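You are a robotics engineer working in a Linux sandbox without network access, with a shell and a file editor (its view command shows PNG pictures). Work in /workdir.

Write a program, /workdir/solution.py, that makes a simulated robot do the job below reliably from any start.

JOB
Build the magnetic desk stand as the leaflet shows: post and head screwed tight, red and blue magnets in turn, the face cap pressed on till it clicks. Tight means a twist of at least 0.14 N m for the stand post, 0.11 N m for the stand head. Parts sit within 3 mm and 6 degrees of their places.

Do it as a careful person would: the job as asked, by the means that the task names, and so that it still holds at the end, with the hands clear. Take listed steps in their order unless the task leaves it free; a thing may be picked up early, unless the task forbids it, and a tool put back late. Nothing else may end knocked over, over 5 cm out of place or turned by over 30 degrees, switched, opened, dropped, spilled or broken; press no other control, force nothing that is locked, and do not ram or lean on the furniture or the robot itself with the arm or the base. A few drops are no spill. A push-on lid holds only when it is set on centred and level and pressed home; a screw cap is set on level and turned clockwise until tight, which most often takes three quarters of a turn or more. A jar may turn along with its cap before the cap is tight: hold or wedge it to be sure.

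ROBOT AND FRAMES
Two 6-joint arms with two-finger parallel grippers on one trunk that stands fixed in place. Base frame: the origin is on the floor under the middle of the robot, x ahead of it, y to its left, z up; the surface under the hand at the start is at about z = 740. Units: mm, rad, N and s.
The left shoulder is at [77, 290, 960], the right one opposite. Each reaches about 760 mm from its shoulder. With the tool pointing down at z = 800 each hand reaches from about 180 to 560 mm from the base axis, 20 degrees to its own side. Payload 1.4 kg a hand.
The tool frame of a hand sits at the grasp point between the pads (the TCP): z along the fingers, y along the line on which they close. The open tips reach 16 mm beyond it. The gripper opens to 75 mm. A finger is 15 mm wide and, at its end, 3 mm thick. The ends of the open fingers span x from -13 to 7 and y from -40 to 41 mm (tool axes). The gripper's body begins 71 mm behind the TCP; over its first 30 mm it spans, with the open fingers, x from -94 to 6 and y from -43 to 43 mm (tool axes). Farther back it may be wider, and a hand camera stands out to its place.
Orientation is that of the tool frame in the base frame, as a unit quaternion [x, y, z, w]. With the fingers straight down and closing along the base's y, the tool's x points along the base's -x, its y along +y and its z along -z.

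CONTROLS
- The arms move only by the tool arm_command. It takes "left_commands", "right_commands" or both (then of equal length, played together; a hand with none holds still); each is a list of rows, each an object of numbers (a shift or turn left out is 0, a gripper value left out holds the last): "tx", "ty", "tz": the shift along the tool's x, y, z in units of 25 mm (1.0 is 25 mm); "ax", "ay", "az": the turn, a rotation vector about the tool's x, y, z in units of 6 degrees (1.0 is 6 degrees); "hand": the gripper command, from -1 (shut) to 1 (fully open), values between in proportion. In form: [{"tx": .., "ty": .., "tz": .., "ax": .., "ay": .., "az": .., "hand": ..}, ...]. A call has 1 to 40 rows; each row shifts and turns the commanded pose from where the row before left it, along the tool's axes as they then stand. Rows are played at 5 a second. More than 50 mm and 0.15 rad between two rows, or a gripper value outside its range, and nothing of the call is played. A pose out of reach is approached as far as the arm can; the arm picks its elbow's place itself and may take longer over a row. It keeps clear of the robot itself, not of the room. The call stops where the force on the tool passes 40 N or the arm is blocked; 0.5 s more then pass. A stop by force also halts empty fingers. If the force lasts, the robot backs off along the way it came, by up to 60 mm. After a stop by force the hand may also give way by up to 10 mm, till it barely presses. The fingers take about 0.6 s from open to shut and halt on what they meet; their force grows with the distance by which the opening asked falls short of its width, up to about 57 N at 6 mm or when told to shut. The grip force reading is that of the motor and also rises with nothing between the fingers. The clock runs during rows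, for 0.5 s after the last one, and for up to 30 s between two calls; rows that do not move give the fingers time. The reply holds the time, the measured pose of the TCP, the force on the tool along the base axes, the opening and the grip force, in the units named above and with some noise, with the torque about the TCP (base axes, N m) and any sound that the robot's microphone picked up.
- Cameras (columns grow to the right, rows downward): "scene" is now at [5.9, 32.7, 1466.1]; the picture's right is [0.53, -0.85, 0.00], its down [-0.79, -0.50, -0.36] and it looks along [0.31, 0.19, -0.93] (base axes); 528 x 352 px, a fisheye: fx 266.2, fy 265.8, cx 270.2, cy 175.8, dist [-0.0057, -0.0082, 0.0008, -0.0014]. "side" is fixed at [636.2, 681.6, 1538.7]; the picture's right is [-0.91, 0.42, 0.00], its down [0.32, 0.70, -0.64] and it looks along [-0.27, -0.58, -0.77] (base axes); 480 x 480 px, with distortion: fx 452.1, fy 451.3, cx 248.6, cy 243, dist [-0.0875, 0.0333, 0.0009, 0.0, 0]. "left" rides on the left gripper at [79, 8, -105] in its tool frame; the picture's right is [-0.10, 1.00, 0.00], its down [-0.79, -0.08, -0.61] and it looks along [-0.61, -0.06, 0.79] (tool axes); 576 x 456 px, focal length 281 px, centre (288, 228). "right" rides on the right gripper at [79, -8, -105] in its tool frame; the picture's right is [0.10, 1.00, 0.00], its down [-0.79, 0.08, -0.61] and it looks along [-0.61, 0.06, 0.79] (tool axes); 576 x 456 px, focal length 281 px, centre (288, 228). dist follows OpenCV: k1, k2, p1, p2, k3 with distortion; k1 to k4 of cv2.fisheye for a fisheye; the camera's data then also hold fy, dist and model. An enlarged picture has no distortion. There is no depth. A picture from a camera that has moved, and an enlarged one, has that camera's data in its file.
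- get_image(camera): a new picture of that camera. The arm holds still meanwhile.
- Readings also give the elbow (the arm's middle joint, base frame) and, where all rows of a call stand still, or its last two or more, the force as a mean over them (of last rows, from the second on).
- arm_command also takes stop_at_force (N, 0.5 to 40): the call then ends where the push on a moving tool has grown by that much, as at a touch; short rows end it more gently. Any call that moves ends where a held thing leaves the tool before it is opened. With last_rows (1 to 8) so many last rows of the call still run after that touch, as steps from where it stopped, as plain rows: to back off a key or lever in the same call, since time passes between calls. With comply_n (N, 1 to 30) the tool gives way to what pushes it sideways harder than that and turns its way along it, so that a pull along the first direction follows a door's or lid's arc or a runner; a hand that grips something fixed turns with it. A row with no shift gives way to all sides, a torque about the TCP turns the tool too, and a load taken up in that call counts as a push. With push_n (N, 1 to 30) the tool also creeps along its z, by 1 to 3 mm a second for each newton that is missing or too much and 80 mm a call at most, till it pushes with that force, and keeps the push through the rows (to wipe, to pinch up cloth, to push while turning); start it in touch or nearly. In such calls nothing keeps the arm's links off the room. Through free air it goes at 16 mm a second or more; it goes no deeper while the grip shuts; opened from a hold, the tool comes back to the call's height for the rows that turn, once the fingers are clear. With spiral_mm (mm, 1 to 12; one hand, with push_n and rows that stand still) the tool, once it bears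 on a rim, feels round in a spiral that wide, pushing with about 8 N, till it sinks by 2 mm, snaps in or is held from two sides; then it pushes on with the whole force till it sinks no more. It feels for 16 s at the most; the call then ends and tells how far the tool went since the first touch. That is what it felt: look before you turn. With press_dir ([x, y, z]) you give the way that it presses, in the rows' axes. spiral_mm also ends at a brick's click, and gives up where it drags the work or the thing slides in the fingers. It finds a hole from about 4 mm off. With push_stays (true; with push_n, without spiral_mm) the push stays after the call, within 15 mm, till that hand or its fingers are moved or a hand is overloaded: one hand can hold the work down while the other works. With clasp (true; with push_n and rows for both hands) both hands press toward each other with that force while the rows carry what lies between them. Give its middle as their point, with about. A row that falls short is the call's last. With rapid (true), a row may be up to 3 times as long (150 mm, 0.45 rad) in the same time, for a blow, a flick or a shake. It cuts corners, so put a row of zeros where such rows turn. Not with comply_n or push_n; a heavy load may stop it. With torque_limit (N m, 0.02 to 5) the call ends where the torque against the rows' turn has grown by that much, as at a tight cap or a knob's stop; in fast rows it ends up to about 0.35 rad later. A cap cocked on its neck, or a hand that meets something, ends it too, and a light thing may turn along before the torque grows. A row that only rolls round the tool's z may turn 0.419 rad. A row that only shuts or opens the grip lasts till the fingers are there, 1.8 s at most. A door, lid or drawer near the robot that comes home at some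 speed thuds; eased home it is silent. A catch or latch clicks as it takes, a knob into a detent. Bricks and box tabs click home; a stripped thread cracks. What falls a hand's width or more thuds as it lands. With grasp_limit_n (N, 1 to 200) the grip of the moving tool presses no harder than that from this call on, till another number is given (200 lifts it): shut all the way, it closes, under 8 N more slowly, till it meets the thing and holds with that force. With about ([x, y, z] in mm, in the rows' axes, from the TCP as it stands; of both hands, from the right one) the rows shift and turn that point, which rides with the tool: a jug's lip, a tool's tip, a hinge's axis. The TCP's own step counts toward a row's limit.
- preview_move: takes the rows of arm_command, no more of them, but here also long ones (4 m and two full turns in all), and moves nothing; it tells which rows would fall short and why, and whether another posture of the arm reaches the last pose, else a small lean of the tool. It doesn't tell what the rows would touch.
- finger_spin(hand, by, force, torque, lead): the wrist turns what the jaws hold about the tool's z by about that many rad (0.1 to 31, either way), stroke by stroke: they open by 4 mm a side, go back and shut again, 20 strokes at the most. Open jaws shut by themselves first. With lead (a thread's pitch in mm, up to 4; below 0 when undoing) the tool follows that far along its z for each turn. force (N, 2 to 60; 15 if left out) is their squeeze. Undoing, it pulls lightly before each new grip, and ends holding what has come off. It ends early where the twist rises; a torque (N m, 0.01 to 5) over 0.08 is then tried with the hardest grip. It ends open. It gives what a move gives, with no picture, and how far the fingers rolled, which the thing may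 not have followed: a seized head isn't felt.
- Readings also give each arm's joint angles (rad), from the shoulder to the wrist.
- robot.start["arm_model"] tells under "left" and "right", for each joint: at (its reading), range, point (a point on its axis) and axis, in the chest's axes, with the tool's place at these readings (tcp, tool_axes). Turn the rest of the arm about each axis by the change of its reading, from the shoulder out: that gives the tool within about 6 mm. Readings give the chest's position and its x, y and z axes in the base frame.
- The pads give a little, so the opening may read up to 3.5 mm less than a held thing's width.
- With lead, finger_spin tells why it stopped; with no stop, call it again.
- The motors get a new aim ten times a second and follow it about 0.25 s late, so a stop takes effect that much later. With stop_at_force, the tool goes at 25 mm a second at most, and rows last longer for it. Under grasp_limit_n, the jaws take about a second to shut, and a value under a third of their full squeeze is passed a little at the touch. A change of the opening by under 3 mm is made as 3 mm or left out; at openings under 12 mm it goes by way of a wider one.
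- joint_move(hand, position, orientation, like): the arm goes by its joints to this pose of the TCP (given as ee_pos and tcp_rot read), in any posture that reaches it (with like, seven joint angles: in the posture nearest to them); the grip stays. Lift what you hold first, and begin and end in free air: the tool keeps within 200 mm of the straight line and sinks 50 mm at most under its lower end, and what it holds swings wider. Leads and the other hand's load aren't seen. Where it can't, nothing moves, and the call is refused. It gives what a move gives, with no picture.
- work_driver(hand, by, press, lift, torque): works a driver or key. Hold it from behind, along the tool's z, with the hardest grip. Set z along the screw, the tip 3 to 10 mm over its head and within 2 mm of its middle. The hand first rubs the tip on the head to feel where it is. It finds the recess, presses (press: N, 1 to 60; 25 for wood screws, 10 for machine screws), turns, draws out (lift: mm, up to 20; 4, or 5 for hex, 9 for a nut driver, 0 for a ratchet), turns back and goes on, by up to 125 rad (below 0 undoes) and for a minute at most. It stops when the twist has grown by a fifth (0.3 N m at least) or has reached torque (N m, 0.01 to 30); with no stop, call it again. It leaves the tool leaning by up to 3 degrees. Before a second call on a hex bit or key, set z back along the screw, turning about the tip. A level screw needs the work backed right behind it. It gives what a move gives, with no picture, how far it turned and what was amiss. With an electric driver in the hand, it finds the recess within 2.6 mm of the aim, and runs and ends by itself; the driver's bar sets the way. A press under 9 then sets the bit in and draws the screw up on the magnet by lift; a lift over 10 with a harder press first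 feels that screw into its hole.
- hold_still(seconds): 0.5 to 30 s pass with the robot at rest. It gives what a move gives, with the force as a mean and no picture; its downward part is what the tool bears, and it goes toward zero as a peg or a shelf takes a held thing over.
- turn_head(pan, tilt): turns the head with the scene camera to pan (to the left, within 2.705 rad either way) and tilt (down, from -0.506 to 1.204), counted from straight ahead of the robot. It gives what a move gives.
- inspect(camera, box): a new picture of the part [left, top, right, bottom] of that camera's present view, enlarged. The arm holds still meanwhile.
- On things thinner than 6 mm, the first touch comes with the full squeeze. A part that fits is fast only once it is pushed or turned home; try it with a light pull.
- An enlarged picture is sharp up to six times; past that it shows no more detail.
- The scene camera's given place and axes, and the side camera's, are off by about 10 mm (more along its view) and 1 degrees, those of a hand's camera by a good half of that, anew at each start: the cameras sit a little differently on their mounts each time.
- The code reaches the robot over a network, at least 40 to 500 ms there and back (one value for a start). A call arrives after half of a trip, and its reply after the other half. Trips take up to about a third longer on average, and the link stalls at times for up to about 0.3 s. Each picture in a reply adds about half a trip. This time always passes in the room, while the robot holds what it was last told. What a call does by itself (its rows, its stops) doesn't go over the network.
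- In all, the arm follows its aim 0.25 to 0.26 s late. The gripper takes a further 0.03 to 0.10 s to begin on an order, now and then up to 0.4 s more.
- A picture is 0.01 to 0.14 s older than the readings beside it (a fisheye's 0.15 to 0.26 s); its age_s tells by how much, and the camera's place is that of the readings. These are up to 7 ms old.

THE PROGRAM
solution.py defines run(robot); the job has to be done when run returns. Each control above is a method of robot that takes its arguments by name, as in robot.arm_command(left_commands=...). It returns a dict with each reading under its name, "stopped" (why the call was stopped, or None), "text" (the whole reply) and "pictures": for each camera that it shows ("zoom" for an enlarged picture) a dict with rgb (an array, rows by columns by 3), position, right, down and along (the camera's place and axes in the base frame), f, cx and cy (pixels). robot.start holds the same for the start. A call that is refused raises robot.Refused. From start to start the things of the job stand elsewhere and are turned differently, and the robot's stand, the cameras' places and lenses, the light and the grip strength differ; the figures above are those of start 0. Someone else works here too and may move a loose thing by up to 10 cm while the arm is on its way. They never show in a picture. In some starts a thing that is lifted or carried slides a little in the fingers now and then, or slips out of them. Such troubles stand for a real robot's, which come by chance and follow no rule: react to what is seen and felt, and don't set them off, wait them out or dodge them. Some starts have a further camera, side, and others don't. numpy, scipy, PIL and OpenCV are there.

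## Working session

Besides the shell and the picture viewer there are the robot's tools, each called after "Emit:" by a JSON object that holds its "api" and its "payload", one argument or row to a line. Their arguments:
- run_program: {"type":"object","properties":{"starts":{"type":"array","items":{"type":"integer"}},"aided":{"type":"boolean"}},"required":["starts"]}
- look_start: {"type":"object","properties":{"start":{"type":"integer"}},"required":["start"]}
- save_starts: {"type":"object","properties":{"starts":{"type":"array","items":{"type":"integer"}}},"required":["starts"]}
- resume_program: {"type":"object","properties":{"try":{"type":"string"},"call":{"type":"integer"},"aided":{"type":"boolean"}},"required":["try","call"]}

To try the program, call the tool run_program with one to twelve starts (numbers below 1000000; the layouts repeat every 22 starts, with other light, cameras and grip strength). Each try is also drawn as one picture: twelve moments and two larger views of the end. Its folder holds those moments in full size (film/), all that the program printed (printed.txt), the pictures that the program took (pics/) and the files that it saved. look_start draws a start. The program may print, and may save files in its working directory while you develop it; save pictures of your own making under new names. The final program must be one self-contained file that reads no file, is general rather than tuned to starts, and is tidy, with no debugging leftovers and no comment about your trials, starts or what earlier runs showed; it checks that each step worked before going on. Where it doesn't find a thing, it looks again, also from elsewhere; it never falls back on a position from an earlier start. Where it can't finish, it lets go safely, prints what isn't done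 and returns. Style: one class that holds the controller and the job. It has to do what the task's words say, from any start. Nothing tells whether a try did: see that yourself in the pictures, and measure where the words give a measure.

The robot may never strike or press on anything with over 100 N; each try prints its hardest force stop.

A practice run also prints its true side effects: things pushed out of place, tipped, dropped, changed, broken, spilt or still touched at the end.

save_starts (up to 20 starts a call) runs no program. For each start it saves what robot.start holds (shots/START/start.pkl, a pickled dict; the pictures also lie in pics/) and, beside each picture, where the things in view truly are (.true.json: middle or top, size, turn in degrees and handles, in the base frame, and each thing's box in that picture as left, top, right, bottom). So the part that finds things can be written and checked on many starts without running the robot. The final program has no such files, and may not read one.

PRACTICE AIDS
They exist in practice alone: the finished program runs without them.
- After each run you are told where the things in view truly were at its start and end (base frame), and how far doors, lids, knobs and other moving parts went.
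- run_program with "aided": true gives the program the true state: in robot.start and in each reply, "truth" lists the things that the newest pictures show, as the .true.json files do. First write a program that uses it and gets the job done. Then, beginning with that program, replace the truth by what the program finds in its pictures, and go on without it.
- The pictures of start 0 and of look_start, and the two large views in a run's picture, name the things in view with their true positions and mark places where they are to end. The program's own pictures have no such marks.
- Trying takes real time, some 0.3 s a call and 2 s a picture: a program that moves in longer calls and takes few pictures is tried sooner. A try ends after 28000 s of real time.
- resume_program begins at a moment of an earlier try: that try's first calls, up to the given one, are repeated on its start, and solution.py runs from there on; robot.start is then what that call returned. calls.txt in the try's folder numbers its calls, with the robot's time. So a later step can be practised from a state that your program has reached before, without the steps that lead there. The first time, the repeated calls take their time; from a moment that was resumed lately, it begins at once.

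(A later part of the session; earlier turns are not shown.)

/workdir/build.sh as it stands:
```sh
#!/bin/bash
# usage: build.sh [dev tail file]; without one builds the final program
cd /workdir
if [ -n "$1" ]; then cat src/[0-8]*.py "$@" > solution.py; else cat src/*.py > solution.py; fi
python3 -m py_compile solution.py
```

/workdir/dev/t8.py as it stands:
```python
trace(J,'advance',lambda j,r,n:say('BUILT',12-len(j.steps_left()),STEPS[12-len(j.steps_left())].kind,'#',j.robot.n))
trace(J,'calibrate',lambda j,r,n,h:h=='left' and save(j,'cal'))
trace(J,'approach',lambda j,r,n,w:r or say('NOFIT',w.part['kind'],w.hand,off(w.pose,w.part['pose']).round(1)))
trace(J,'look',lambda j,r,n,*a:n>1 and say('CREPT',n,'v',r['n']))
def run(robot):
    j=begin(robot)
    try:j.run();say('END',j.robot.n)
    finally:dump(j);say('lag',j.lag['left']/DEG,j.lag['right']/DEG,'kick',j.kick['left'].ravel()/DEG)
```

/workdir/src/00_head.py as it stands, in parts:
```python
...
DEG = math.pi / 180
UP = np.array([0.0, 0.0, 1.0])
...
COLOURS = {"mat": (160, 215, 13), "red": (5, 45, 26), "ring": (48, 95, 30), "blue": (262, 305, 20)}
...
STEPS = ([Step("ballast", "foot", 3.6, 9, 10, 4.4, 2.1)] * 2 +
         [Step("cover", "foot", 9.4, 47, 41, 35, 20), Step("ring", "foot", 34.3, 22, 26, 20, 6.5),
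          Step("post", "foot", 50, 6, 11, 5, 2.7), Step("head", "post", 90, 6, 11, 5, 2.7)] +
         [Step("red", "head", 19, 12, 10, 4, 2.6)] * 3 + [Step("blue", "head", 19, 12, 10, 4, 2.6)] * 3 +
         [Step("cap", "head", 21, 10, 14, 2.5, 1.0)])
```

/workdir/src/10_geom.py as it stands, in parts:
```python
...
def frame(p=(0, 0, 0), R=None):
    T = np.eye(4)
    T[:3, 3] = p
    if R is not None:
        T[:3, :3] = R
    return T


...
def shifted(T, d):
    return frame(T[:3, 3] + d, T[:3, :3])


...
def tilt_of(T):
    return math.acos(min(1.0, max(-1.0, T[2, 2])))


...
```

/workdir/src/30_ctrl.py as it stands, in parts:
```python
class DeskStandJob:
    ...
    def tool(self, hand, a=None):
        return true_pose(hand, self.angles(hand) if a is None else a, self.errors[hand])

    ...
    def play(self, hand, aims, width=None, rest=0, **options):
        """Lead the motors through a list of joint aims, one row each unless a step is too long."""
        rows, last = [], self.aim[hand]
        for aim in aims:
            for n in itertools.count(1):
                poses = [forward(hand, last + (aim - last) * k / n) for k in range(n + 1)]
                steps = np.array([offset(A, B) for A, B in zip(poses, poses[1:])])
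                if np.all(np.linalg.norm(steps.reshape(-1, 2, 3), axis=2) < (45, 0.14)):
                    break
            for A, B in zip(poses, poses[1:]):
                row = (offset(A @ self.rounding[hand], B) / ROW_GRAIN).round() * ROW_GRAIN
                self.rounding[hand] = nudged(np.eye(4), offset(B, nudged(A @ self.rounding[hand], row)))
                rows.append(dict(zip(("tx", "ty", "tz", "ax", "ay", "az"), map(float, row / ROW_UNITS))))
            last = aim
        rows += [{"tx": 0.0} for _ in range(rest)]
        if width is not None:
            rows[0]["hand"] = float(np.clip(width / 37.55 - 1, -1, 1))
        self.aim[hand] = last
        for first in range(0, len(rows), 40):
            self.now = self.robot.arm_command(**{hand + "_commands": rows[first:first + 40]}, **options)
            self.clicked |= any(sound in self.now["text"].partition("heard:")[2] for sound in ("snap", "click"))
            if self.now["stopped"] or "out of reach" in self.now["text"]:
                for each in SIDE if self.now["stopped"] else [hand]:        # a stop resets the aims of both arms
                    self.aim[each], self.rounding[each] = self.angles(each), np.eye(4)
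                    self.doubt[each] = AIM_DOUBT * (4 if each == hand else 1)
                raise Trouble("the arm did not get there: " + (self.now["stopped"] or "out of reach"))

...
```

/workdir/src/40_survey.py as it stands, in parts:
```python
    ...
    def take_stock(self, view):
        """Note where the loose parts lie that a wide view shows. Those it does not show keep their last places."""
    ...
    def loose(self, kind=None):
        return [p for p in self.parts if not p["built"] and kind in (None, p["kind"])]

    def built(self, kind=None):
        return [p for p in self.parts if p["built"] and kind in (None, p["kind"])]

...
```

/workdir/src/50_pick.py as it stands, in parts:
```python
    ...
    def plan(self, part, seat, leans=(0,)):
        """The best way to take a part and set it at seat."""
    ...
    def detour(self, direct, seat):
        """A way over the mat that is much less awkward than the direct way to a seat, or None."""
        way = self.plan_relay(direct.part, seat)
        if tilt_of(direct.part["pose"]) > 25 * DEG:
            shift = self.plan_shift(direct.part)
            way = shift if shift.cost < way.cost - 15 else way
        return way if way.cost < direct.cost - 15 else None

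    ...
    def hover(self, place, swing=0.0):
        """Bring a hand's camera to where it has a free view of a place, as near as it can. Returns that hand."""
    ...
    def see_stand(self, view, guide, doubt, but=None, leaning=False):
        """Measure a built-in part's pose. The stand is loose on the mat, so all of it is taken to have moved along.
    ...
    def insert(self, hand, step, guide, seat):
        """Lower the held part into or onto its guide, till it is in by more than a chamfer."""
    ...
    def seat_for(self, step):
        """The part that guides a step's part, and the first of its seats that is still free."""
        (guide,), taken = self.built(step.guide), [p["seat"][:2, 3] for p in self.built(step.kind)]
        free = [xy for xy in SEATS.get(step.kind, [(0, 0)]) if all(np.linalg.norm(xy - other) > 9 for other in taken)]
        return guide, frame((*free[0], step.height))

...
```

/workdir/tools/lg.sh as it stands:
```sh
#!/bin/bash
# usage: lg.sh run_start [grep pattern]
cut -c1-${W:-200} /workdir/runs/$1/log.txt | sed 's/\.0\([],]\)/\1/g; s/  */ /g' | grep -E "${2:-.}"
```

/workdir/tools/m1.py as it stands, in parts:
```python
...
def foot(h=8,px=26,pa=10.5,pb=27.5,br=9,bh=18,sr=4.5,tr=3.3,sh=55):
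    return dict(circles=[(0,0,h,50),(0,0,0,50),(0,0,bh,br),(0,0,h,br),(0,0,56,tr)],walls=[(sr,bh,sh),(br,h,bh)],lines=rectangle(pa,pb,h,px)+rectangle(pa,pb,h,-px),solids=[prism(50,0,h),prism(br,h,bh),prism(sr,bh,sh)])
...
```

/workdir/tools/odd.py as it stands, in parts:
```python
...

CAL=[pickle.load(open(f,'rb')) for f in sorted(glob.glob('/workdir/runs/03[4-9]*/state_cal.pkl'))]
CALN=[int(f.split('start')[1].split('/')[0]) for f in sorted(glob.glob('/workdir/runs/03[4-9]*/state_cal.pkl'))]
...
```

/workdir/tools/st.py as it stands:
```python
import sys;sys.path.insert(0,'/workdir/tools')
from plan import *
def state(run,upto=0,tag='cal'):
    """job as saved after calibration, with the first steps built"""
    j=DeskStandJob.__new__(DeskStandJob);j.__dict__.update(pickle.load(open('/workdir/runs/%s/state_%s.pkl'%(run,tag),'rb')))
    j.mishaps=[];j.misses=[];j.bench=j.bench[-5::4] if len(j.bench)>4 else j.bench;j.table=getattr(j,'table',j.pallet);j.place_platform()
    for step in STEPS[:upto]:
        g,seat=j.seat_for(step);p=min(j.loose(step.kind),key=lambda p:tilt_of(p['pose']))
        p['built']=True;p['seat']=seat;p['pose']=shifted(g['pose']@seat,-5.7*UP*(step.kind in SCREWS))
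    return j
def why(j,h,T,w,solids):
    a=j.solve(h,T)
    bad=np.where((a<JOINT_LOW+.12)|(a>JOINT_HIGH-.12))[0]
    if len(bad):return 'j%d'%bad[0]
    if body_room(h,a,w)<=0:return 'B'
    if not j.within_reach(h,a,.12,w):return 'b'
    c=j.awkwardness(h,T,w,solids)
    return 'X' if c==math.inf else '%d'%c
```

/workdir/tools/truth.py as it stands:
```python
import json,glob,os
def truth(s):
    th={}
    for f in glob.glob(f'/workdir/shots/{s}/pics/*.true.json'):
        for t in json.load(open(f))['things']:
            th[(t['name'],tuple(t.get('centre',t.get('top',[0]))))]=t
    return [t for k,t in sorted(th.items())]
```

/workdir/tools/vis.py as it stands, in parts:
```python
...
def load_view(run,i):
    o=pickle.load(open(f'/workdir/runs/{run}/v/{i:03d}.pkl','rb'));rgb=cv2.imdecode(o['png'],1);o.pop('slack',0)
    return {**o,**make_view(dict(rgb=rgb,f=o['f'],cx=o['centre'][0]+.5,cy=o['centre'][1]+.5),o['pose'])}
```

```bash
cd /workdir && cat > /tmp/r.py <<'E'
import sys,re;sys.path.insert(0,'/workdir/tools')
from st import *
from multiprocessing import Pool
cv2.setNumThreads(1)
def one(f):
    run=f.split('/')[-2]
    L=next(l for l in open(f.replace('state_cal.pkl','log.txt')) if l.startswith('STOCK'))
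    old=[(k,int(x),int(y),t) for k,x,y,t in re.findall(r'(red|blue|ring)\((-?\d+),(-?\d+)\)(t\d+)?',L)]
    j=state(run,0);v=load_view(run,int(L.split()[1][1:]));j.parts=[p for p in j.parts if p['kind'] not in COLOURS]
    sp=j.spot;j.spot=lambda v,k,*a:sp(v,k,*a) if k in COLOURS else []
    j.take_stock(v);out=[]
    new=[p for p in j.loose() if p['kind'] in COLOURS]
    for p in new:
        o=min([o for o in old if o[0]==p['kind']],key=lambda o:np.hypot(*(p['pose'][:2,3]-o[1:3])))
        if np.hypot(*(p['pose'][:2,3]-o[1:3]))>(14 if o[3] else 2.5) or bool(o[3])!=(tilt_of(p['pose'])>.1):out.append((o,p['pose'][:3,3].round(),round(tilt_of(p['pose'])/DEG)))
    return run,len(old),len(new),out
with Pool(6) as P:
    R=P.map(one,sorted(glob.glob('/workdir/runs/04[1-9]*/state_cal.pkl')))
print(len(R))
for r in R:
    if r[3] or r[1]!=r[2]:print(r)
j=state('049_start235',6)
for p in j.loose('red'):print(p['pose'][:3,3])
E
OMP_NUM_THREADS=1 OPENBLAS_NUM_THREADS=1 python3 /tmp/r.py; nproc
```

```text
44
('041_start80', 7, 7, [(('red', 536, -233, ''), array([ 528., -230.,  752.]), 0)])
('041_start81', 7, 7, [(('red', 561, -15, ''), array([553., -15., 752.]), 0)])
('043_start102', 7, 7, [(('red', 553, -238, ''), array([ 546., -235.,  752.]), 0)])
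('045_start96', 7, 7, [(('red', 545, -14, ''), array([538., -14., 752.]), 0)])
('045_start98', 7, 7, [(('blue', 493, -212, ''), array([ 486., -209.,  752.]), 0)])
('048_start212', 7, 7, [(('red', 549, -173, ''), array([ 541., -170.,  752.]), 0)])
('048_start213', 7, 7, [(('red', 552, -37, ''), array([544., -37., 752.]), 0)])
('049_start228', 7, 7, [(('red', 560, -42, ''), array([552., -42., 752.]), 0)])
('049_start230', 7, 7, [(('blue', 501, -213, ''), array([ 494., -210.,  752.]), 0)])
('049_start234', 7, 7, [(('red', 534, -232, ''), array([ 527., -229.,  752.]), 0)])
('049_start235', 7, 7, [(('red', 539, -43, ''), array([531., -43., 752.]), 0)])
[539.79 -43.26 740.  ]
[554.59  68.35 740.  ]
[ 343.56 -273.69  752.  ]
2
```

```bash
cd /workdir && cat > /tmp/t.py <<'E'
import sys;sys.path.insert(0,'/workdir/tools')
from truth import truth
import numpy as np
for n in range(22):
    tr=truth(n);c=next(np.array(x['centre']) for x in tr if 'pallet' in x['name'])
    o=[(t['name'].split()[0],*(np.array(t['centre'])-c*(1,1,0)).round().astype(int).tolist()) for t in tr if 'magnet' in t['name'] and abs(t['centre'][0]-c[0])>138]
    if o:print(n,o)
E
python3 /tmp/t.py
cat > /tmp/a.py <<'E'
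import sys;sys.path.insert(0,'/workdir/tools')
from st import *
j=state('049_start235',6)
R=j.loose('red');R[0]['pose']=frame((531,-43,752))
g,seat=j.seat_for(STEPS[6]);print(j.plan(R[0],g['pose']@seat)[0::3])
for p in R[1:]:
    g,seat=j.seat_for(STEPS[6]);p['built']=True;p['seat']=seat;p['pose']=g['pose']@seat
v=load_view('049_start235',119);j.see_stand(v,j.foot,110);j.take_stock(v)
print([(p['kind'],p['pose'][:3,3].round(),round(tilt_of(p['pose'])/DEG)) for p in j.loose()])
j.travel=lambda h,a,w:print(h,a.round(2),np.linalg.norm((j.tool(h,a)@j.lens[h])[:3,3]-pl))
for pl in (np.array([539.8,-43,746]),j.built('head')[0]['pose'][:3,3]+25*UP,j.foot['pose'][:3,3]+(65,0,6),j.foot['pose'][:3,3]+(120,0,6),j.foot['pose'][:3,3]+(-65,0,6)):
    t=time.time();j.hover(pl);print(round(time.time()-t,1))
for run in ('030_start6','037_start28','041_start72','043_start94','045_start116','049_start226'):
    j=state(run,12);p=j.loose('cap')[0];g,seat=j.seat_for(STEPS[12]);P=p['pose'].copy();o=[]
    for e in (0,4,8):
        p['pose']=shifted(P,(e,0,0));t=time.time();w=j.plan(p,g['pose']@seat);d=j.detour(w,g['pose']@seat)
        o.append('%d: %.0f %s %.0fs'%(e,w.cost,d and '%.0f %s'%(d.cost,d.rest[:2,3].round()),time.time()-t))
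    print(run,' | '.join(o))
E
python3 /tmp/a.py
```

```text
0 [('blue', -142, -156, 758), ('red', 168, 14, 746)]
2 [('blue', -143, 45, 758)]
3 [('red', 145, 34, 758)]
4 [('red', -139, -52, 758), ('red', 144, 18, 758)]
5 [('blue', 142, -175, 758), ('red', -164, 86, 746), ('red', -149, -182, 758)]
6 [('blue', -156, -56, 746), ('red', -160, 56, 746)]
7 [('red', -141, -179, 758)]
8 [('red', 147, -180, 758)]
9 [('blue', -143, -152, 758)]
10 [('blue', 149, -254, 758)]
12 [('blue', -160, 15, 746)]
13 [('blue', 167, -71, 746)]
14 [('blue', -164, -58, 746), ('blue', 180, -237, 746), ('red', 149, -224, 758)]
15 [('blue', -162, -200, 746), ('red', 147, -35, 758), ('red', 170, 76, 746)]
16 [('blue', 139, -48, 758)]
17 [('blue', -148, 62, 758), ('red', 173, -153, 746)]
18 [('blue', -147, -149, 758)]
19 [('red', -145, -98, 758), ('red', 143, -166, 758)]
21 [('red', -142, -118, 758)]
(np.float64(9.599735767728195), 'right', array([[  0.99,  -0.17,   0.  , 407.  ],
       [  0.17,   0.99,   0.  ,  -7.25],
       [ -0.  ,  -0.  ,   1.  , 899.6 ],
       [  0.  ,   0.  ,   0.  ,   1.  ]]))
[('cap', array([ 502., -298.,  752.]), 0), ('red', array([531., -43., 752.]), 0), ('blue', array([ 308., -167.,  752.]), 0), ('blue', array([ 283., -274.,  752.]), 0), ('blue', array([ 216., -207.,  746.]), 90)]
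right [0.47 1.2  0.65 1.14 0.01 0.02] 196.9286365969637
0.0
right [0.64 0.66 1.03 1.3  0.02 0.  ] 189.78272781756323
0.0
right [ 0.49  0.71  1.    1.3   0.12 -0.41] 327.23209091073284
1.3
left [-0.51  1.17  0.73  0.95 -0.3   0.91] 185.7489426099355
0.6
right [ 0.72  0.39  1.7   0.82  0.02 -0.01] 255.41221452287846
0.1
030_start6 0: 100 77 [437. -33.] 5s | 4: 106 83 [437. -33.] 5s | 8: 124 101 [437. -33.] 5s
037_start28 0: 101 78 [432. -57.] 5s | 4: 114 91 [432. -57.] 5s | 8: 120 97 [432. -57.] 5s
041_start72 0: 94 71 [440. -31.] 6s | 4: 103 80 [440. -31.] 6s | 8: 115 93 [440. -31.] 6s
043_start94 0: 91 68 [ 428. -143.] 5s | 4: 106 83 [ 428. -143.] 5s | 8: 129 106 [ 428. -143.] 4s
045_start116 0: 95 72 [444. -29.] 6s | 4: 108 85 [444. -29.] 5s | 8: 130 108 [444. -29.] 5s
049_start226 0: 92 69 [455. -39.] 5s | 4: 107 84 [455. -39.] 5s | 8: 128 106 [455. -39.] 5s
```

```bash
cd /workdir && ./build.sh dev/base.py dev/t8.py
```

```text
(no output)
```

Emit:
{"api": "run_program", "payload": {
  "starts": [319,323,314,309,324,336,345,344,342,341],
  "aided": false
}}

```text
start 319: the program ran to its end; ended at 1859 s after 911 calls; force stops 0; side effects: none; picture: runs/051_start319/film.png
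truly, at the start (base frame, mm): ballast weight middle [295.0, 135.0, 759.0], turned -87.0 degrees; ballast weight middle [360.0, 135.0, 759.0], turned -94.0 degrees; foot cover middle [455.0, 265.0, 764.0], turned -90.0 degrees; trim ring middle [315.0, 265.0, 757.0], turned -90.0 degrees; red magnet middle [295.0, 63.0, 758.0], turned 163.0 degrees; blue magnet middle [397.0, -246.0, 758.0], turned -23.0 degrees; red magnet middle [259.0, -195.0, 758.0], turned 69.0 degrees; blue magnet middle [343.0, -133.0, 758.0], turned 144.0 degrees; red magnet middle [350.0, -266.0, 758.0], turned -90.0 degrees; blue magnet middle [290.0, -266.0, 758.0], turned -90.0 degrees; stand post middle [465.0, 135.0, 800.0], turned -90.0 degrees; stand head middle [258.0, -105.0, 763.0], turned 119.0 degrees; face cap middle [551.0, -278.0, 757.0], turned 41.0 degrees; desk stand pallet middle [390.0, 0.0, 751.0], turned -90.0 degrees; stand foot middle [430.0, 0.0, 780.0], turned -90.0 degrees; desk stand leaflet middle [693.0, 25.0, 873.0], turned -95.0 degrees
truly, at the end (base frame, mm): ballast weight middle [409.0, 0.0, 763.0], turned -94.0 degrees; ballast weight middle [455.0, -3.0, 763.0], turned -94.0 degrees; foot cover middle [432.0, -3.0, 774.0], turned -133.0 degrees; trim ring middle [432.0, -3.0, 792.0], turned -130.0 degrees; red magnet middle [447.0, 9.0, 907.0], turned -175.0 degrees; blue magnet middle [430.0, 15.0, 907.0], turned -14.0 degrees; red magnet middle [435.0, -20.0, 907.0], turned 99.0 degrees; blue magnet middle [449.0, -9.0, 907.0], turned 173.0 degrees; red magnet middle [415.0, 4.0, 907.0], turned -52.0 degrees; blue magnet middle [418.0, -14.0, 907.0], turned -68.0 degrees; stand post middle [432.0, -2.0, 845.0], turned -126.0 degrees; stand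 head middle [432.0, -2.0, 894.0], turned 128.0 degrees; face cap middle [432.0, -2.0, 909.0], turned 78.0 degrees; blue t-shirt middle [557.0, 603.0, 784.0], its own corners (two of the hem, then the upper outer ends) [[463.0, 595.0, 743.0], [567.0, 621.0, 742.0], [476.0, 478.0, 752.0], [489.0, 662.0, 741.0]], the middle of its top edge [666.0, 571.0, 744.0], 12% lying open
The desk stand is built.

start 323: the program ran to its end; ended at 1867 s after 982 calls; force stops 0; side effects: none; picture: runs/051_start323/film.png
truly, at the start (base frame, mm): ballast weight middle [295.0, 135.0, 759.0], turned -87.0 degrees; ballast weight middle [360.0, 135.0, 759.0], turned -94.0 degrees; foot cover middle [412.0, 326.0, 764.0], turned -166.0 degrees; trim ring middle [315.0, 265.0, 757.0], turned -90.0 degrees; red magnet middle [560.0, 76.0, 746.0], turned -64.0 degrees; blue magnet middle [228.0, -200.0, 746.0], turned 85.0 degrees; red magnet middle [537.0, -35.0, 758.0], turned 176.0 degrees; blue magnet middle [314.0, -159.0, 758.0], turned -175.0 degrees; red magnet middle [350.0, -266.0, 758.0], turned -90.0 degrees; blue magnet middle [290.0, -266.0, 758.0], turned -90.0 degrees; stand post middle [465.0, 135.0, 800.0], turned -90.0 degrees; stand head middle [455.0, -176.0, 763.0], turned -23.0 degrees; face cap middle [509.0, -290.0, 760.0], turned -62.0 degrees; desk stand pallet middle [390.0, 0.0, 751.0], turned -90.0 degrees; stand foot middle [430.0, 0.0, 780.0], turned -90.0 degrees; blue t-shirt middle [557.0, 603.0, 784.0], its own corners (two of the hem, then the upper outer ends) [[463.0, 595.0, 743.0], [567.0, 621.0, 742.0], [476.0, 478.0, 752.0], [489.0, 662.0, 741.0]], the middle of its top edge [666.0, 571.0, 744.0], 12% lying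 open
truly, at the end (base frame, mm): ballast weight middle [401.0, 8.0, 763.0], turned -97.0 degrees; ballast weight middle [447.0, 1.0, 763.0], turned -97.0 degrees; foot cover middle [424.0, 5.0, 774.0], turned 148.0 degrees; trim ring middle [425.0, 4.0, 792.0], turned -129.0 degrees; red magnet middle [418.0, -12.0, 907.0], turned -77.0 degrees; blue magnet middle [436.0, -9.0, 907.0], turned -127.0 degrees; red magnet middle [413.0, 18.0, 907.0], turned -175.0 degrees; blue magnet middle [432.0, 21.0, 907.0], turned -136.0 degrees; red magnet middle [443.0, 7.0, 907.0], turned -52.0 degrees; blue magnet middle [407.0, 2.0, 907.0], turned -33.0 degrees; stand post middle [425.0, 4.0, 845.0], turned -117.0 degrees; stand head middle [425.0, 4.0, 894.0], turned -22.0 degrees; face cap middle [425.0, 4.0, 909.0], turned -27.0 degrees; blue t-shirt middle [557.0, 603.0, 784.0], its own corners (two of the hem, then the upper outer ends) [[463.0, 595.0, 743.0], [567.0, 621.0, 742.0], [476.0, 478.0, 752.0], [489.0, 662.0, 741.0]], the middle of its top edge [666.0, 571.0, 744.0], 12% lying open
The desk stand is built.

start 314: the program ran to its end; ended at 2467 s after 1242 calls; force stops 0; side effects: none; picture: runs/051_start314/film.png
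truly, at the start (base frame, mm): ballast weight middle [445.0, 235.0, 759.0], turned -87.0 degrees; ballast weight middle [510.0, 235.0, 759.0], turned -94.0 degrees; foot cover middle [569.0, 453.0, 764.0], turned 141.0 degrees; trim ring middle [465.0, 365.0, 757.0], turned -90.0 degrees; red magnet middle [457.0, -37.0, 758.0], turned 111.0 degrees; blue magnet middle [675.0, -92.0, 758.0], turned 127.0 degrees; red magnet middle [380.0, 156.0, 746.0], turned 88.0 degrees; blue magnet middle [384.0, 44.0, 746.0], turned 88.0 degrees; red magnet middle [500.0, -166.0, 758.0], turned -90.0 degrees; blue magnet middle [440.0, -166.0, 758.0], turned -90.0 degrees; stand post middle [615.0, 235.0, 800.0], turned -90.0 degrees; stand head middle [595.0, -24.0, 763.0], turned 178.0 degrees; face cap middle [711.0, -191.0, 755.0], turned 77.0 degrees; desk stand pallet middle [540.0, 100.0, 751.0], turned -90.0 degrees; stand foot middle [580.0, 100.0, 780.0], turned -90.0 degrees
truly, at the end (base frame, mm): ballast weight middle [541.0, 101.0, 763.0], turned -97.0 degrees; ballast weight middle [585.0, 95.0, 763.0], turned -98.0 degrees; foot cover middle [563.0, 98.0, 774.0], turned 44.0 degrees; trim ring middle [563.0, 98.0, 792.0], turned -129.0 degrees; red magnet middle [564.0, 116.0, 907.0], turned 136.0 degrees; blue magnet middle [562.0, 80.0, 907.0], turned -175.0 degrees; red magnet middle [578.0, 88.0, 907.0], turned -40.0 degrees; blue magnet middle [580.0, 106.0, 907.0], turned 153.0 degrees; red magnet middle [547.0, 90.0, 907.0], turned -67.0 degrees; blue magnet middle [549.0, 109.0, 907.0], turned -36.0 degrees; stand post middle [563.0, 98.0, 845.0], turned -122.0 degrees; stand head middle [563.0, 98.0, 894.0], turned 175.0 degrees; face cap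 middle [563.0, 98.0, 909.0], turned 82.0 degrees
The desk stand is built.

start 309: the program ran to its end; ended at 1945 s after 955 calls; force stops 0; side effects: none; picture: runs/051_start309/film.png
truly, at the start (base frame, mm): ballast weight middle [345.0, 235.0, 759.0], turned -87.0 degrees; ballast weight middle [410.0, 235.0, 759.0], turned -94.0 degrees; foot cover middle [512.0, 409.0, 764.0], turned 100.0 degrees; trim ring middle [365.0, 365.0, 757.0], turned -90.0 degrees; red magnet middle [337.0, -135.0, 758.0], turned -90.0 degrees; blue magnet middle [433.0, -108.0, 758.0], turned 5.0 degrees; red magnet middle [556.0, 24.0, 758.0], turned 118.0 degrees; blue magnet middle [478.0, -124.0, 758.0], turned -85.0 degrees; red magnet middle [400.0, -166.0, 758.0], turned -90.0 degrees; blue magnet middle [340.0, -166.0, 758.0], turned -90.0 degrees; stand post middle [515.0, 235.0, 800.0], turned -90.0 degrees; stand head middle [541.0, -53.0, 763.0], turned -108.0 degrees; face cap middle [565.0, -218.0, 760.0], turned 143.0 degrees; desk stand pallet middle [440.0, 100.0, 751.0], turned -90.0 degrees; stand foot middle [480.0, 100.0, 780.0], turned -90.0 degrees
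truly, at the end (base frame, mm): ballast weight middle [447.0, 103.0, 763.0], turned -96.0 degrees; ballast weight middle [493.0, 98.0, 763.0], turned -96.0 degrees; foot cover middle [471.0, 100.0, 774.0], turned 54.0 degrees; trim ring middle [471.0, 100.0, 792.0], turned -141.0 degrees; red magnet middle [469.0, 118.0, 907.0], turned -54.0 degrees; blue magnet middle [473.0, 83.0, 907.0], turned 61.0 degrees; red magnet middle [487.0, 93.0, 907.0], turned 93.0 degrees; blue magnet middle [486.0, 111.0, 907.0], turned -119.0 degrees; red magnet middle [456.0, 90.0, 907.0], turned -64.0 degrees; blue magnet middle [454.0, 108.0, 907.0], turned -134.0 degrees; stand post middle [471.0, 100.0, 845.0], turned -132.0 degrees; stand head middle [471.0, 100.0, 894.0], turned -115.0 degrees; face cap middle [471.0, 100.0, 909.0], turned 164.0 degrees
The desk stand is built.

start 324: the program ran to its end; ended at 1740 s after 910 calls; force stops 0; side effects: none; picture: runs/051_start324/film.png
truly, at the start (base frame, mm): ballast weight middle [245.0, 135.0, 759.0], turned -87.0 degrees; ballast weight middle [310.0, 135.0, 759.0], turned -94.0 degrees; foot cover middle [389.0, 311.0, 764.0], turned -31.0 degrees; trim ring middle [265.0, 265.0, 757.0], turned -90.0 degrees; red magnet middle [222.0, -95.0, 758.0], turned 101.0 degrees; blue magnet middle [479.0, -48.0, 758.0], turned -162.0 degrees; red magnet middle [347.0, -133.0, 758.0], turned 59.0 degrees; blue magnet middle [326.0, -248.0, 758.0], turned 17.0 degrees; red magnet middle [300.0, -266.0, 758.0], turned -90.0 degrees; blue magnet middle [240.0, -266.0, 758.0], turned -90.0 degrees; stand post middle [415.0, 135.0, 800.0], turned -90.0 degrees; stand head middle [446.0, -104.0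, 763.0], turned 77.0 degrees; face cap middle [461.0, -299.0, 760.0], turned -174.0 degrees; desk stand pallet middle [340.0, 0.0, 751.0], turned -90.0 degrees; stand foot middle [380.0, 0.0, 780.0], turned -90.0 degrees; desk stand leaflet middle [638.0, 128.0, 873.0], turned -94.0 degrees
truly, at the end (base frame, mm): ballast weight middle [395.0, 6.0, 763.0], turned -97.0 degrees; ballast weight middle [349.0, 12.0, 763.0], turned -97.0 degrees; foot cover middle [372.0, 10.0, 774.0], turned -69.0 degrees; trim ring middle [373.0, 10.0, 792.0], turned -79.0 degrees; red magnet middle [366.0, 26.0, 907.0], turned 30.0 degrees; blue magnet middle [378.0, -7.0, 907.0], turned -174.0 degrees; red magnet middle [361.0, -4.0, 907.0], turned 67.0 degrees; blue magnet middle [384.0, 24.0, 907.0], turned 105.0 degrees; red magnet middle [390.0, 7.0, 907.0], turned -81.0 degrees; blue magnet middle [354.0, 13.0, 907.0], turned -89.0 degrees; stand post middle [372.0, 10.0, 845.0], turned -136.0 degrees; stand head middle [372.0, 10.0, 894.0], turned 80.0 degrees; face cap middle [372.0, 10.0, 909.0], turned -120.0 degrees; blue t-shirt middle [507.0, 603.0, 784.0], its own corners (two of the hem, then the upper outer ends) [[413.0, 595.0, 743.0], [517.0, 621.0, 742.0], [426.0, 478.0, 752.0], [439.0, 662.0, 741.0]], the middle of its top edge [616.0, 571.0, 744.0], 12% lying open
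The desk stand is built.

start 336: the program ran to its end; ended at 2427 s after 1060 calls; force stops 1, the hardest at 40 N; side effects: none; picture: runs/051_start336/film.png
truly, at the start (base frame, mm): ballast weight middle [445.0, 235.0, 759.0], turned -87.0 degrees; ballast weight middle [510.0, 235.0, 759.0], turned -94.0 degrees; foot cover middle [569.0, 453.0, 764.0], turned 141.0 degrees; trim ring middle [465.0, 365.0, 757.0], turned -90.0 degrees; red magnet middle [457.0, -37.0, 758.0], turned 111.0 degrees; blue magnet middle [675.0, -92.0, 758.0], turned 127.0 degrees; red magnet middle [380.0, 156.0, 746.0], turned 88.0 degrees; blue magnet middle [384.0, 44.0, 746.0], turned 88.0 degrees; red magnet middle [500.0, -166.0, 758.0], turned -90.0 degrees; blue magnet middle [440.0, -166.0, 758.0], turned -90.0 degrees; stand post middle [615.0, 235.0, 800.0], turned -90.0 degrees; stand head middle [595.0, -24.0, 763.0], turned 178.0 degrees; face cap middle [711.0, -191.0, 755.0], turned 77.0 degrees
truly, at the end (base frame, mm): ballast weight middle [554.0, 95.0, 763.0], turned -101.0 degrees; ballast weight middle [599.0, 86.0, 763.0], turned -101.0 degrees; foot cover middle [577.0, 90.0, 774.0], turned 80.0 degrees; trim ring middle [577.0, 89.0, 792.0], turned -130.0 degrees; red magnet middle [594.0, 98.0, 907.0], turned 111.0 degrees; blue magnet middle [561.0, 82.0, 907.0], turned 111.0 degrees; red magnet middle [575.0, 72.0, 907.0], turned 86.0 degrees; blue magnet middle [592.0, 79.0, 907.0], turned 146.0 degrees; red magnet middle [562.0, 100.0, 907.0], turned -74.0 degrees; blue magnet middle [579.0, 107.0, 907.0], turned -34.0 degrees; stand post middle [577.0, 90.0, 845.0], turned -120.0 degrees; stand head middle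 [577.0, 90.0, 894.0], turned 174.0 degrees; face cap middle [577.0, 90.0, 909.0], turned 83.0 degrees
The desk stand is built.

start 345: the program ran to its end; ended at 2045 s after 1009 calls; force stops 0; side effects: none; picture: runs/051_start345/film.png
truly, at the start (base frame, mm): ballast weight middle [295.0, 135.0, 759.0], turned -87.0 degrees; ballast weight middle [360.0, 135.0, 759.0], turned -94.0 degrees; foot cover middle [412.0, 326.0, 764.0], turned -166.0 degrees; trim ring middle [315.0, 265.0, 757.0], turned -90.0 degrees; red magnet middle [560.0, 76.0, 746.0], turned -64.0 degrees; blue magnet middle [228.0, -200.0, 746.0], turned 85.0 degrees; red magnet middle [537.0, -35.0, 758.0], turned 176.0 degrees; blue magnet middle [314.0, -159.0, 758.0], turned -175.0 degrees; red magnet middle [350.0, -266.0, 758.0], turned -90.0 degrees; blue magnet middle [290.0, -266.0, 758.0], turned -90.0 degrees; stand post middle [465.0, 135.0, 800.0], turned -90.0 degrees; stand head middle [455.0, -176.0, 763.0], turned -23.0 degrees; face cap middle [509.0, -290.0, 760.0], turned -62.0 degrees; desk stand pallet middle [390.0, 0.0, 751.0], turned -90.0 degrees; stand foot middle [430.0, 0.0, 780.0], turned -90.0 degrees; desk stand leaflet middle [684.0, 68.0, 873.0], turned -90.0 degrees
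truly, at the end (base frame, mm): ballast weight middle [409.0, 10.0, 763.0], turned -106.0 degrees; ballast weight middle [453.0, -2.0, 763.0], turned -106.0 degrees; foot cover middle [431.0, 3.0, 774.0], turned 139.0 degrees; trim ring middle [432.0, 3.0, 792.0], turned -133.0 degrees; red magnet middle [417.0, 14.0, 907.0], turned -82.0 degrees; blue magnet middle [415.0, -4.0, 907.0], turned -17.0 degrees; red magnet middle [448.0, 11.0, 907.0], turned -169.0 degrees; blue magnet middle [446.0, -7.0, 907.0], turned -150.0 degrees; red magnet middle [430.0, -14.0, 907.0], turned -45.0 degrees; blue magnet middle [433.0, 21.0, 907.0], turned -155.0 degrees; stand post middle [432.0, 4.0, 845.0], turned -136.0 degrees; stand head middle [432.0, 4.0, 894.0], turned -6.0 degrees; face cap middle [432.0, 4.0, 909.0], turned -23.0 degrees; blue t-shirt middle [557.0, 603.0, 784.0], its own corners (two of the hem, then the upper outer ends) [[463.0, 595.0, 743.0], [567.0, 621.0, 742.0], [476.0, 478.0, 752.0], [489.0, 662.0, 741.0]], the middle of its top edge [666.0, 571.0, 744.0], 12% lying open
The desk stand is built.

start 344: the program ran to its end; ended at 2102 s after 1044 calls; force stops 0; side effects: none; picture: runs/051_start344/film.png
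truly, at the start (base frame, mm): ballast weight middle [295.0, 135.0, 759.0], turned -87.0 degrees; ballast weight middle [360.0, 135.0, 759.0], turned -94.0 degrees; foot cover middle [444.0, 309.0, 764.0], turned 135.0 degrees; trim ring middle [315.0, 265.0, 757.0], turned -90.0 degrees; red magnet middle [539.0, -224.0, 758.0], turned 158.0 degrees; blue magnet middle [570.0, -237.0, 746.0], turned -83.0 degrees; red magnet middle [318.0, -147.0, 758.0], turned 61.0 degrees; blue magnet middle [226.0, -58.0, 746.0], turned 89.0 degrees; red magnet middle [350.0, -266.0, 758.0], turned -90.0 degrees; blue magnet middle [290.0, -266.0, 758.0], turned -90.0 degrees; stand post middle [465.0, 135.0, 800.0], turned -90.0 degrees; stand head middle [422.0, -144.0, 763.0], turned -18.0 degrees; face cap middle [513.0, -315.0, 760.0], turned 124.0 degrees; desk stand pallet middle [390.0, 0.0, 751.0], turned -90.0 degrees; stand foot middle [430.0, 0.0, 780.0], turned -90.0 degrees; desk stand leaflet middle [693.0, 26.0, 873.0], turned -99.0 degrees
truly, at the end (base frame, mm): ballast weight middle [411.0, 2.0, 763.0], turned -97.0 degrees; ballast weight middle [457.0, -4.0, 763.0], turned -97.0 degrees; foot cover middle [435.0, -2.0, 774.0], turned 88.0 degrees; trim ring middle [434.0, -1.0, 792.0], turned -117.0 degrees; red magnet middle [451.0, 5.0, 907.0], turned -160.0 degrees; blue magnet middle [448.0, -13.0, 907.0], turned -30.0 degrees; red magnet middle [432.0, -19.0, 907.0], turned 71.0 degrees; blue magnet middle [418.0, -8.0, 907.0], turned 35.0 degrees; red magnet middle [421.0, 10.0, 907.0], turned -51.0 degrees; blue magnet middle [438.0, 16.0, 907.0], turned -40.0 degrees; stand post middle [435.0, -2.0, 845.0], turned -126.0 degrees; stand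 head middle [435.0, -2.0, 894.0], turned -10.0 degrees; face cap middle [435.0, -2.0, 909.0], turned -180.0 degrees; blue t-shirt middle [557.0, 603.0, 784.0], its own corners (two of the hem, then the upper outer ends) [[463.0, 595.0, 743.0], [567.0, 621.0, 742.0], [476.0, 478.0, 752.0], [489.0, 662.0, 741.0]], the middle of its top edge [666.0, 571.0, 744.0], 12% lying open
The desk stand is built.

start 342: the program ran to its end; ended at 2237 s after 986 calls; force stops 0; side effects: none; picture: runs/051_start342/film.png
truly, at the start (base frame, mm): ballast weight middle [395.0, 135.0, 759.0], turned -87.0 degrees; ballast weight middle [460.0, 135.0, 759.0], turned -94.0 degrees; foot cover middle [583.0, 346.0, 764.0], turned 68.0 degrees; trim ring middle [415.0, 265.0, 757.0], turned -90.0 degrees; red magnet middle [435.0, -234.0, 758.0], turned 127.0 degrees; blue magnet middle [386.0, -229.0, 758.0], turned 179.0 degrees; red magnet middle [356.0, -179.0, 758.0], turned -164.0 degrees; blue magnet middle [330.0, 15.0, 746.0], turned -90.0 degrees; red magnet middle [450.0, -266.0, 758.0], turned -90.0 degrees; blue magnet middle [390.0, -266.0, 758.0], turned -90.0 degrees; stand post middle [565.0, 135.0, 800.0], turned -90.0 degrees; stand head middle [531.0, -188.0, 763.0], turned -167.0 degrees; face cap middle [656.0, -264.0, 756.0], turned 26.0 degrees
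truly, at the end (base frame, mm): ballast weight middle [564.0, -10.0, 763.0], turned -107.0 degrees; ballast weight middle [521.0, 4.0, 763.0], turned -108.0 degrees; foot cover middle [543.0, -3.0, 774.0], turned 12.0 degrees; trim ring middle [543.0, -4.0, 792.0], turned -136.0 degrees; red magnet middle [527.0, 5.0, 907.0], turned 152.0 degrees; blue magnet middle [541.0, 14.0, 907.0], turned -175.0 degrees; red magnet middle [544.0, -22.0, 907.0], turned -160.0 degrees; blue magnet middle [559.0, -11.0, 907.0], turned 88.0 degrees; red magnet middle [557.0, 7.0, 907.0], turned -56.0 degrees; blue magnet middle [528.0, -14.0, 907.0], turned -85.0 degrees; stand post middle [543.0, -4.0, 845.0], turned -133.0 degrees; stand head middle [543.0, -4.0, 894.0], turned -176.0 degrees; face cap middle [543.0, -4.0, 909.0], turned 57.0 degrees
The desk stand is built.

start 341: the program ran to its end; ended at 1912 s after 922 calls; force stops 0; side effects: none; picture: runs/051_start341/film.png
truly, at the start (base frame, mm): ballast weight middle [295.0, 135.0, 759.0], turned -87.0 degrees; ballast weight middle [360.0, 135.0, 759.0], turned -94.0 degrees; foot cover middle [455.0, 265.0, 764.0], turned -90.0 degrees; trim ring middle [315.0, 265.0, 757.0], turned -90.0 degrees; red magnet middle [295.0, 63.0, 758.0], turned 163.0 degrees; blue magnet middle [397.0, -246.0, 758.0], turned -23.0 degrees; red magnet middle [259.0, -195.0, 758.0], turned 69.0 degrees; blue magnet middle [343.0, -133.0, 758.0], turned 144.0 degrees; red magnet middle [350.0, -266.0, 758.0], turned -90.0 degrees; blue magnet middle [290.0, -266.0, 758.0], turned -90.0 degrees; stand post middle [465.0, 135.0, 800.0], turned -90.0 degrees; stand head middle [258.0, -105.0,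 763.0], turned 119.0 degrees; face cap middle [551.0, -278.0, 757.0], turned 41.0 degrees; desk stand pallet middle [390.0, 0.0, 751.0], turned -90.0 degrees; stand foot middle [430.0, 0.0, 780.0], turned -90.0 degrees
truly, at the end (base frame, mm): ballast weight middle [410.0, 3.0, 763.0], turned -100.0 degrees; ballast weight middle [456.0, -5.0, 763.0], turned -100.0 degrees; foot cover middle [433.0, -1.0, 774.0], turned -140.0 degrees; trim ring middle [434.0, -2.0, 792.0], turned -137.0 degrees; red magnet middle [419.0, 9.0, 907.0], turned 174.0 degrees; blue magnet middle [447.0, -13.0, 907.0], turned 29.0 degrees; red magnet middle [430.0, -19.0, 907.0], turned 99.0 degrees; blue magnet middle [417.0, -8.0, 907.0], turned 133.0 degrees; red magnet middle [450.0, 5.0, 907.0], turned -49.0 degrees; blue magnet middle [436.0, 16.0, 907.0], turned -168.0 degrees; stand post middle [434.0, -2.0, 845.0], turned -135.0 degrees; stand head middle [434.0, -2.0, 894.0], turned 111.0 degrees; face cap middle [434.0, -2.0, 909.0], turned 68.0 degrees; blue t-shirt middle [557.0, 603.0, 784.0], its own corners (two of the hem, then the upper outer ends) [[463.0, 595.0, 743.0], [567.0, 621.0, 742.0], [476.0, 478.0, 752.0], [489.0, 662.0, 741.0]], the middle of its top edge [666.0, 571.0, 744.0], 12% lying open
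The desk stand is built.
```

```bash
cd /workdir; cp -r src backup_051; ./build.sh; for s in 319 323 314 309 324 336 345 344 342 341; do echo "== $s"; W=170 tools/lg.sh 051_start$s | grep -v CREPT | grep -B2 -A1 -E 'TROUBLE' | grep -v '!call' | sed 's/the arm did not get there: //; s/; the commanded.*//; s/grasp.*#/#/' | head -24; done
```

```text
== 319
== 323
 stroke 6 p22 24 24 /24 Fz 18 cop -32,-3 -26,-1 b [0.3 0.6] at [440.5 -11.2] left -0.9 # 667
BUILT 5 head # 670
TROUBLE the red is not where it was v101 red 0.24 red 0.20
STOCK v103 cap(524,-302) red(583,24) red(551,-47) red(364,-278) blue(328,-171) blue(304,-278) blue(237,-212)t90 # 685
== 314
 watch v38 cover 0.47 stand 0.51 foot 0.54 guide [-0.04 0.03 -0.97] held [-2.27 0.78 34.08 0. 0.13 0.23] grasp [13.59 -0.09 30.16]
 wiggle 3 cover sank 21.0 of 14.6 [-1, 1, -1.2]
TROUBLE the stand is not seen v39 cover 0.47 stand 0.25
 release cover z 0.3 [-2.7, 1, 2.3]
--
 see v122 red 0.76 [402.31 149.4 745.99] tilt 90.00
 see v123 red 0.57 [402.97 149.05 746.19] tilt 90.00
TROUBLE the hand cannot be lined up v123 red 0.57
STOCK v125 cap(724,-201)t15 red(389,147)t90 blue(689,-102) blue(453,-174) blue(392,35)t90 # 869
--
 see v141 red 0.78 red 0.33 [ 689.48 -106.62 751.52] tilt 0.08
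 see v142 red 0.75 [ 689.16 -104.29 752.08] tilt 0.15
TROUBLE the hand cannot be lined up v142 red 0.75
 steer miss [-0.09 -2.06 1.75 -1.35 0.07 -0.1 ] at [ 0.32 0.89 0.71 0.8 0.01 -0.08] # 992
== 309
SITS True blue v127 stand 0.76 head 0.83 red 0.81 [-0.02 -0.21 0.61 -0.26 -0.47 0. ] foot [477.32 93.5 ] -3.82 []
BUILT 10 blue # 842
TROUBLE the blue is not where it was v128 red 0.22
STOCK v130 cap(571,-224) blue(533,-130) # 856
== 324
== 336
 see v140 red 0.70 [462.01 304.98 751.96] tilt 0.04
TROUBLE stopped in row 3 (left hand): the force on the tool passed its limit at 40 N (the readings are from after the stop)
STOCK v142 cap(726,-180)t13 blue(461,302) # 932
== 345
 stroke 12 p22 22 24 29 35 /28 Fz 19 cop -19,5 0,-5 -1,-4 6,-5 b [ 0.3 -0.2] at [435. -1.2] left -0.4 # 418
BUILT 4 post # 421
TROUBLE the head is not where it was v76 head 0.09
STOCK v78 head(396,-241) cap(512,-288) red(562,77) red(540,-33) red(353,-264) blue(293,-265) blue(317,-158) blue(225,-198)t90 # 437
--
 see v136 red 0.61 [ 224.26 -198.9 747.19] tilt 90.00
 see v137 red 0.59 [ 225.15 -198.67 746.52] tilt 90.00
TROUBLE the hand cannot be lined up v137 red 0.59
 steer miss [-0.34 0.05 0. -2.27 -0.18 -0.16] at [0.3 0.48 2.11 0.97 0.13 0.42] # 814
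== 344
SITS True ballast v32 stand 0.81 foot 0.82 ballast 0.91 [ 1.48 -0.92 0.11 -0.32 1.59 0.12] foot [431.55 -6.78] 0.28 []
BUILT 0 ballast # 121
TROUBLE the ballast is not where it was v33 ballast 0.26
STOCK v35 cover(443,300) head(419,-151) cap(510,-322) ballast(304,60) post(463,126) ring(314,257) red(536,-232) red(348,-273) red(316,-154) blue(567,-244) blue(288,-273) 
== 342
== 341
```

```bash
cd /workdir && W=190 tools/lg.sh 051_start336 | grep -v CREPT | grep -B14 -A6 'TROUBLE' | sed 's/the arm did not get there: //; s/; the commanded.*//'; cat tools/wr.py; W=190 tools/lg.sh 051_start314 | grep -v CREPT | grep -B8 -A3 'TROUBLE the stand'
```

```text
SITS True blue v134 stand 0.65 head 0.74 red 0.70 [ 0.08 0.08 0.51 0.09 -0.09 0. ] foot [585.47 93.44] 3.21 []
BUILT 10 blue # 875
 see v135 red 0.79 [401.63 44.87 745.9 ] tilt 90.00
NOFIT blue right [ -0. -6.7 3.2 -79.7 0. 0. ]
 see v136 red 0.81 [399.09 47.24 746.19] tilt 90.00
 see v137 red 0.74 [398.65 46.23 746.37] tilt 90.00
 trim 12 None [ 1.02 -0.46 2.05]
PICK blue left cost 39.89 pitch -40 lean 12 at [402. 45. 746.] calls 19 open 10.40 grasp [-3.45 -0. 22.84] # 904
 steer miss [ 0.15 1.13 -2.25 1.13 -0.04 0.43] at [-0.23 0.96 1.06 1.44 0.36 0.75] # 906
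 release blue z -2.2 [-2.9, 1.5, 1.6]
SETDOWN left [461.36 303.93 753.22] # 913
 see v139 red 0.77 [461.87 304.66 751.93] tilt 0.01
 see v140 red 0.70 [462.01 304.98 751.96] tilt 0.04
 !call 921 arm_command stopped in row 3 (left hand): the force on the tool passed its limit at 40 N (the readings are from after the stop)
TROUBLE stopped in row 3 (left hand): the force on the tool passed its limit at 40 N (the readings are from after the stop)
STOCK v142 cap(726,-180)t13 blue(461,302) # 932
 see v143 red 0.78 red 0.35 [461.38 301.68 751.83] tilt 0.04
 see v144 red 0.74 [461.11 302.27 751.81] tilt 0.03
PICK blue left cost 40.70 pitch 35 lean 0 at [461. 303. 752.] calls 10 open 10.40 grasp [ 7.64 -0. 22.62] # 945
 watch v145 red 0.77 stand 0.74 head 0.83 guide [-0.02 0.05 0.04] held [-3.13 -0.87 25.87 -0.74 -1.25 -0.65] grasp [ 6.73 0.01 22.38]
 watch v146 red 0.78 stand 0.68 head 0.80 guide [-0.15 0.04 0.99] held [ 0.96 -0.51 10.54 -0.21 -0.75 -0.23] grasp [ 6.67 -0. 22.45]
import sys;sys.path.insert(0,'/workdir/tools')
from st import *
run,a,b=sys.argv[1],int(sys.argv[2]),int(sys.argv[3])
W=pickle.load(open('/workdir/runs/%s/wr.pkl'%run,'rb'));j=state(run)
import re
bad=[int(x) for x in re.findall(r'!call (\d+) arm_command stopped',open('/workdir/runs/%s/log.txt'%run).read())]
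idx=[i+1 for i,l in enumerate(open('/workdir/runs/%s/calls.txt'%run)) if 'arm_command' in l and i+1 not in bad]
print(len(W),len(idx))
np.set_printoptions(precision=1,suppress=True,linewidth=200)
for n,w in zip(idx,W):
    if a<=n<=b: print(n,w[0],(w[1]-w[2])/DEG,w[2]/DEG,apply(j.tool(w[0],w[2]),TIPS),w[3])
 see v35 cover 0.45 [595.83 442.13 753.6 ] tilt 13.16
 trim 12 None [2.34 0.47 1.66]
PICK cover left cost 7.64 pitch 25 lean 0 at [588. 440. 751.] calls 20 open 23.60 grasp [13.69 -0. 31.81] # 172
 watch v36 cover 0.47 stand 0.60 foot 0.63 guide [ 0.03 -0.02 -0.23] held [ 1.1 -1.38 67.96 -0.39 -2.34 0.21] grasp [13.14 -0.09 31.01]
 watch v37 cover 0.44 stand 0.60 foot 0.63 guide [-0.01 0.02 0.18] held [ 0.79 -0.92 39.98 -0.45 -0.73 0.23] grasp [13.39 -0.1 30.55]
 trim 12 None [ 0.55 -0.62 5.5 ]
 watch v38 cover 0.47 stand 0.51 foot 0.54 guide [-0.04 0.03 -0.97] held [-2.27 0.78 34.08 0. 0.13 0.23] grasp [13.59 -0.09 30.16]
 wiggle 3 cover sank 21.0 of 14.6 [-1, 1, -1.2]
TROUBLE the stand is not seen v39 cover 0.47 stand 0.25
 release cover z 0.3 [-2.7, 1, 2.3]
SETDOWN left [577.13 310.44 752. ] # 207
STOCK v42 cover(570,310) head(609,-34) cap(723,-201)t15 post(631,224) ring(482,356) red(513,-175) red(471,-46) red(389,147)t90 blue(689,-102) blue(453,-174) blue(392,35)t90 # 216
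```

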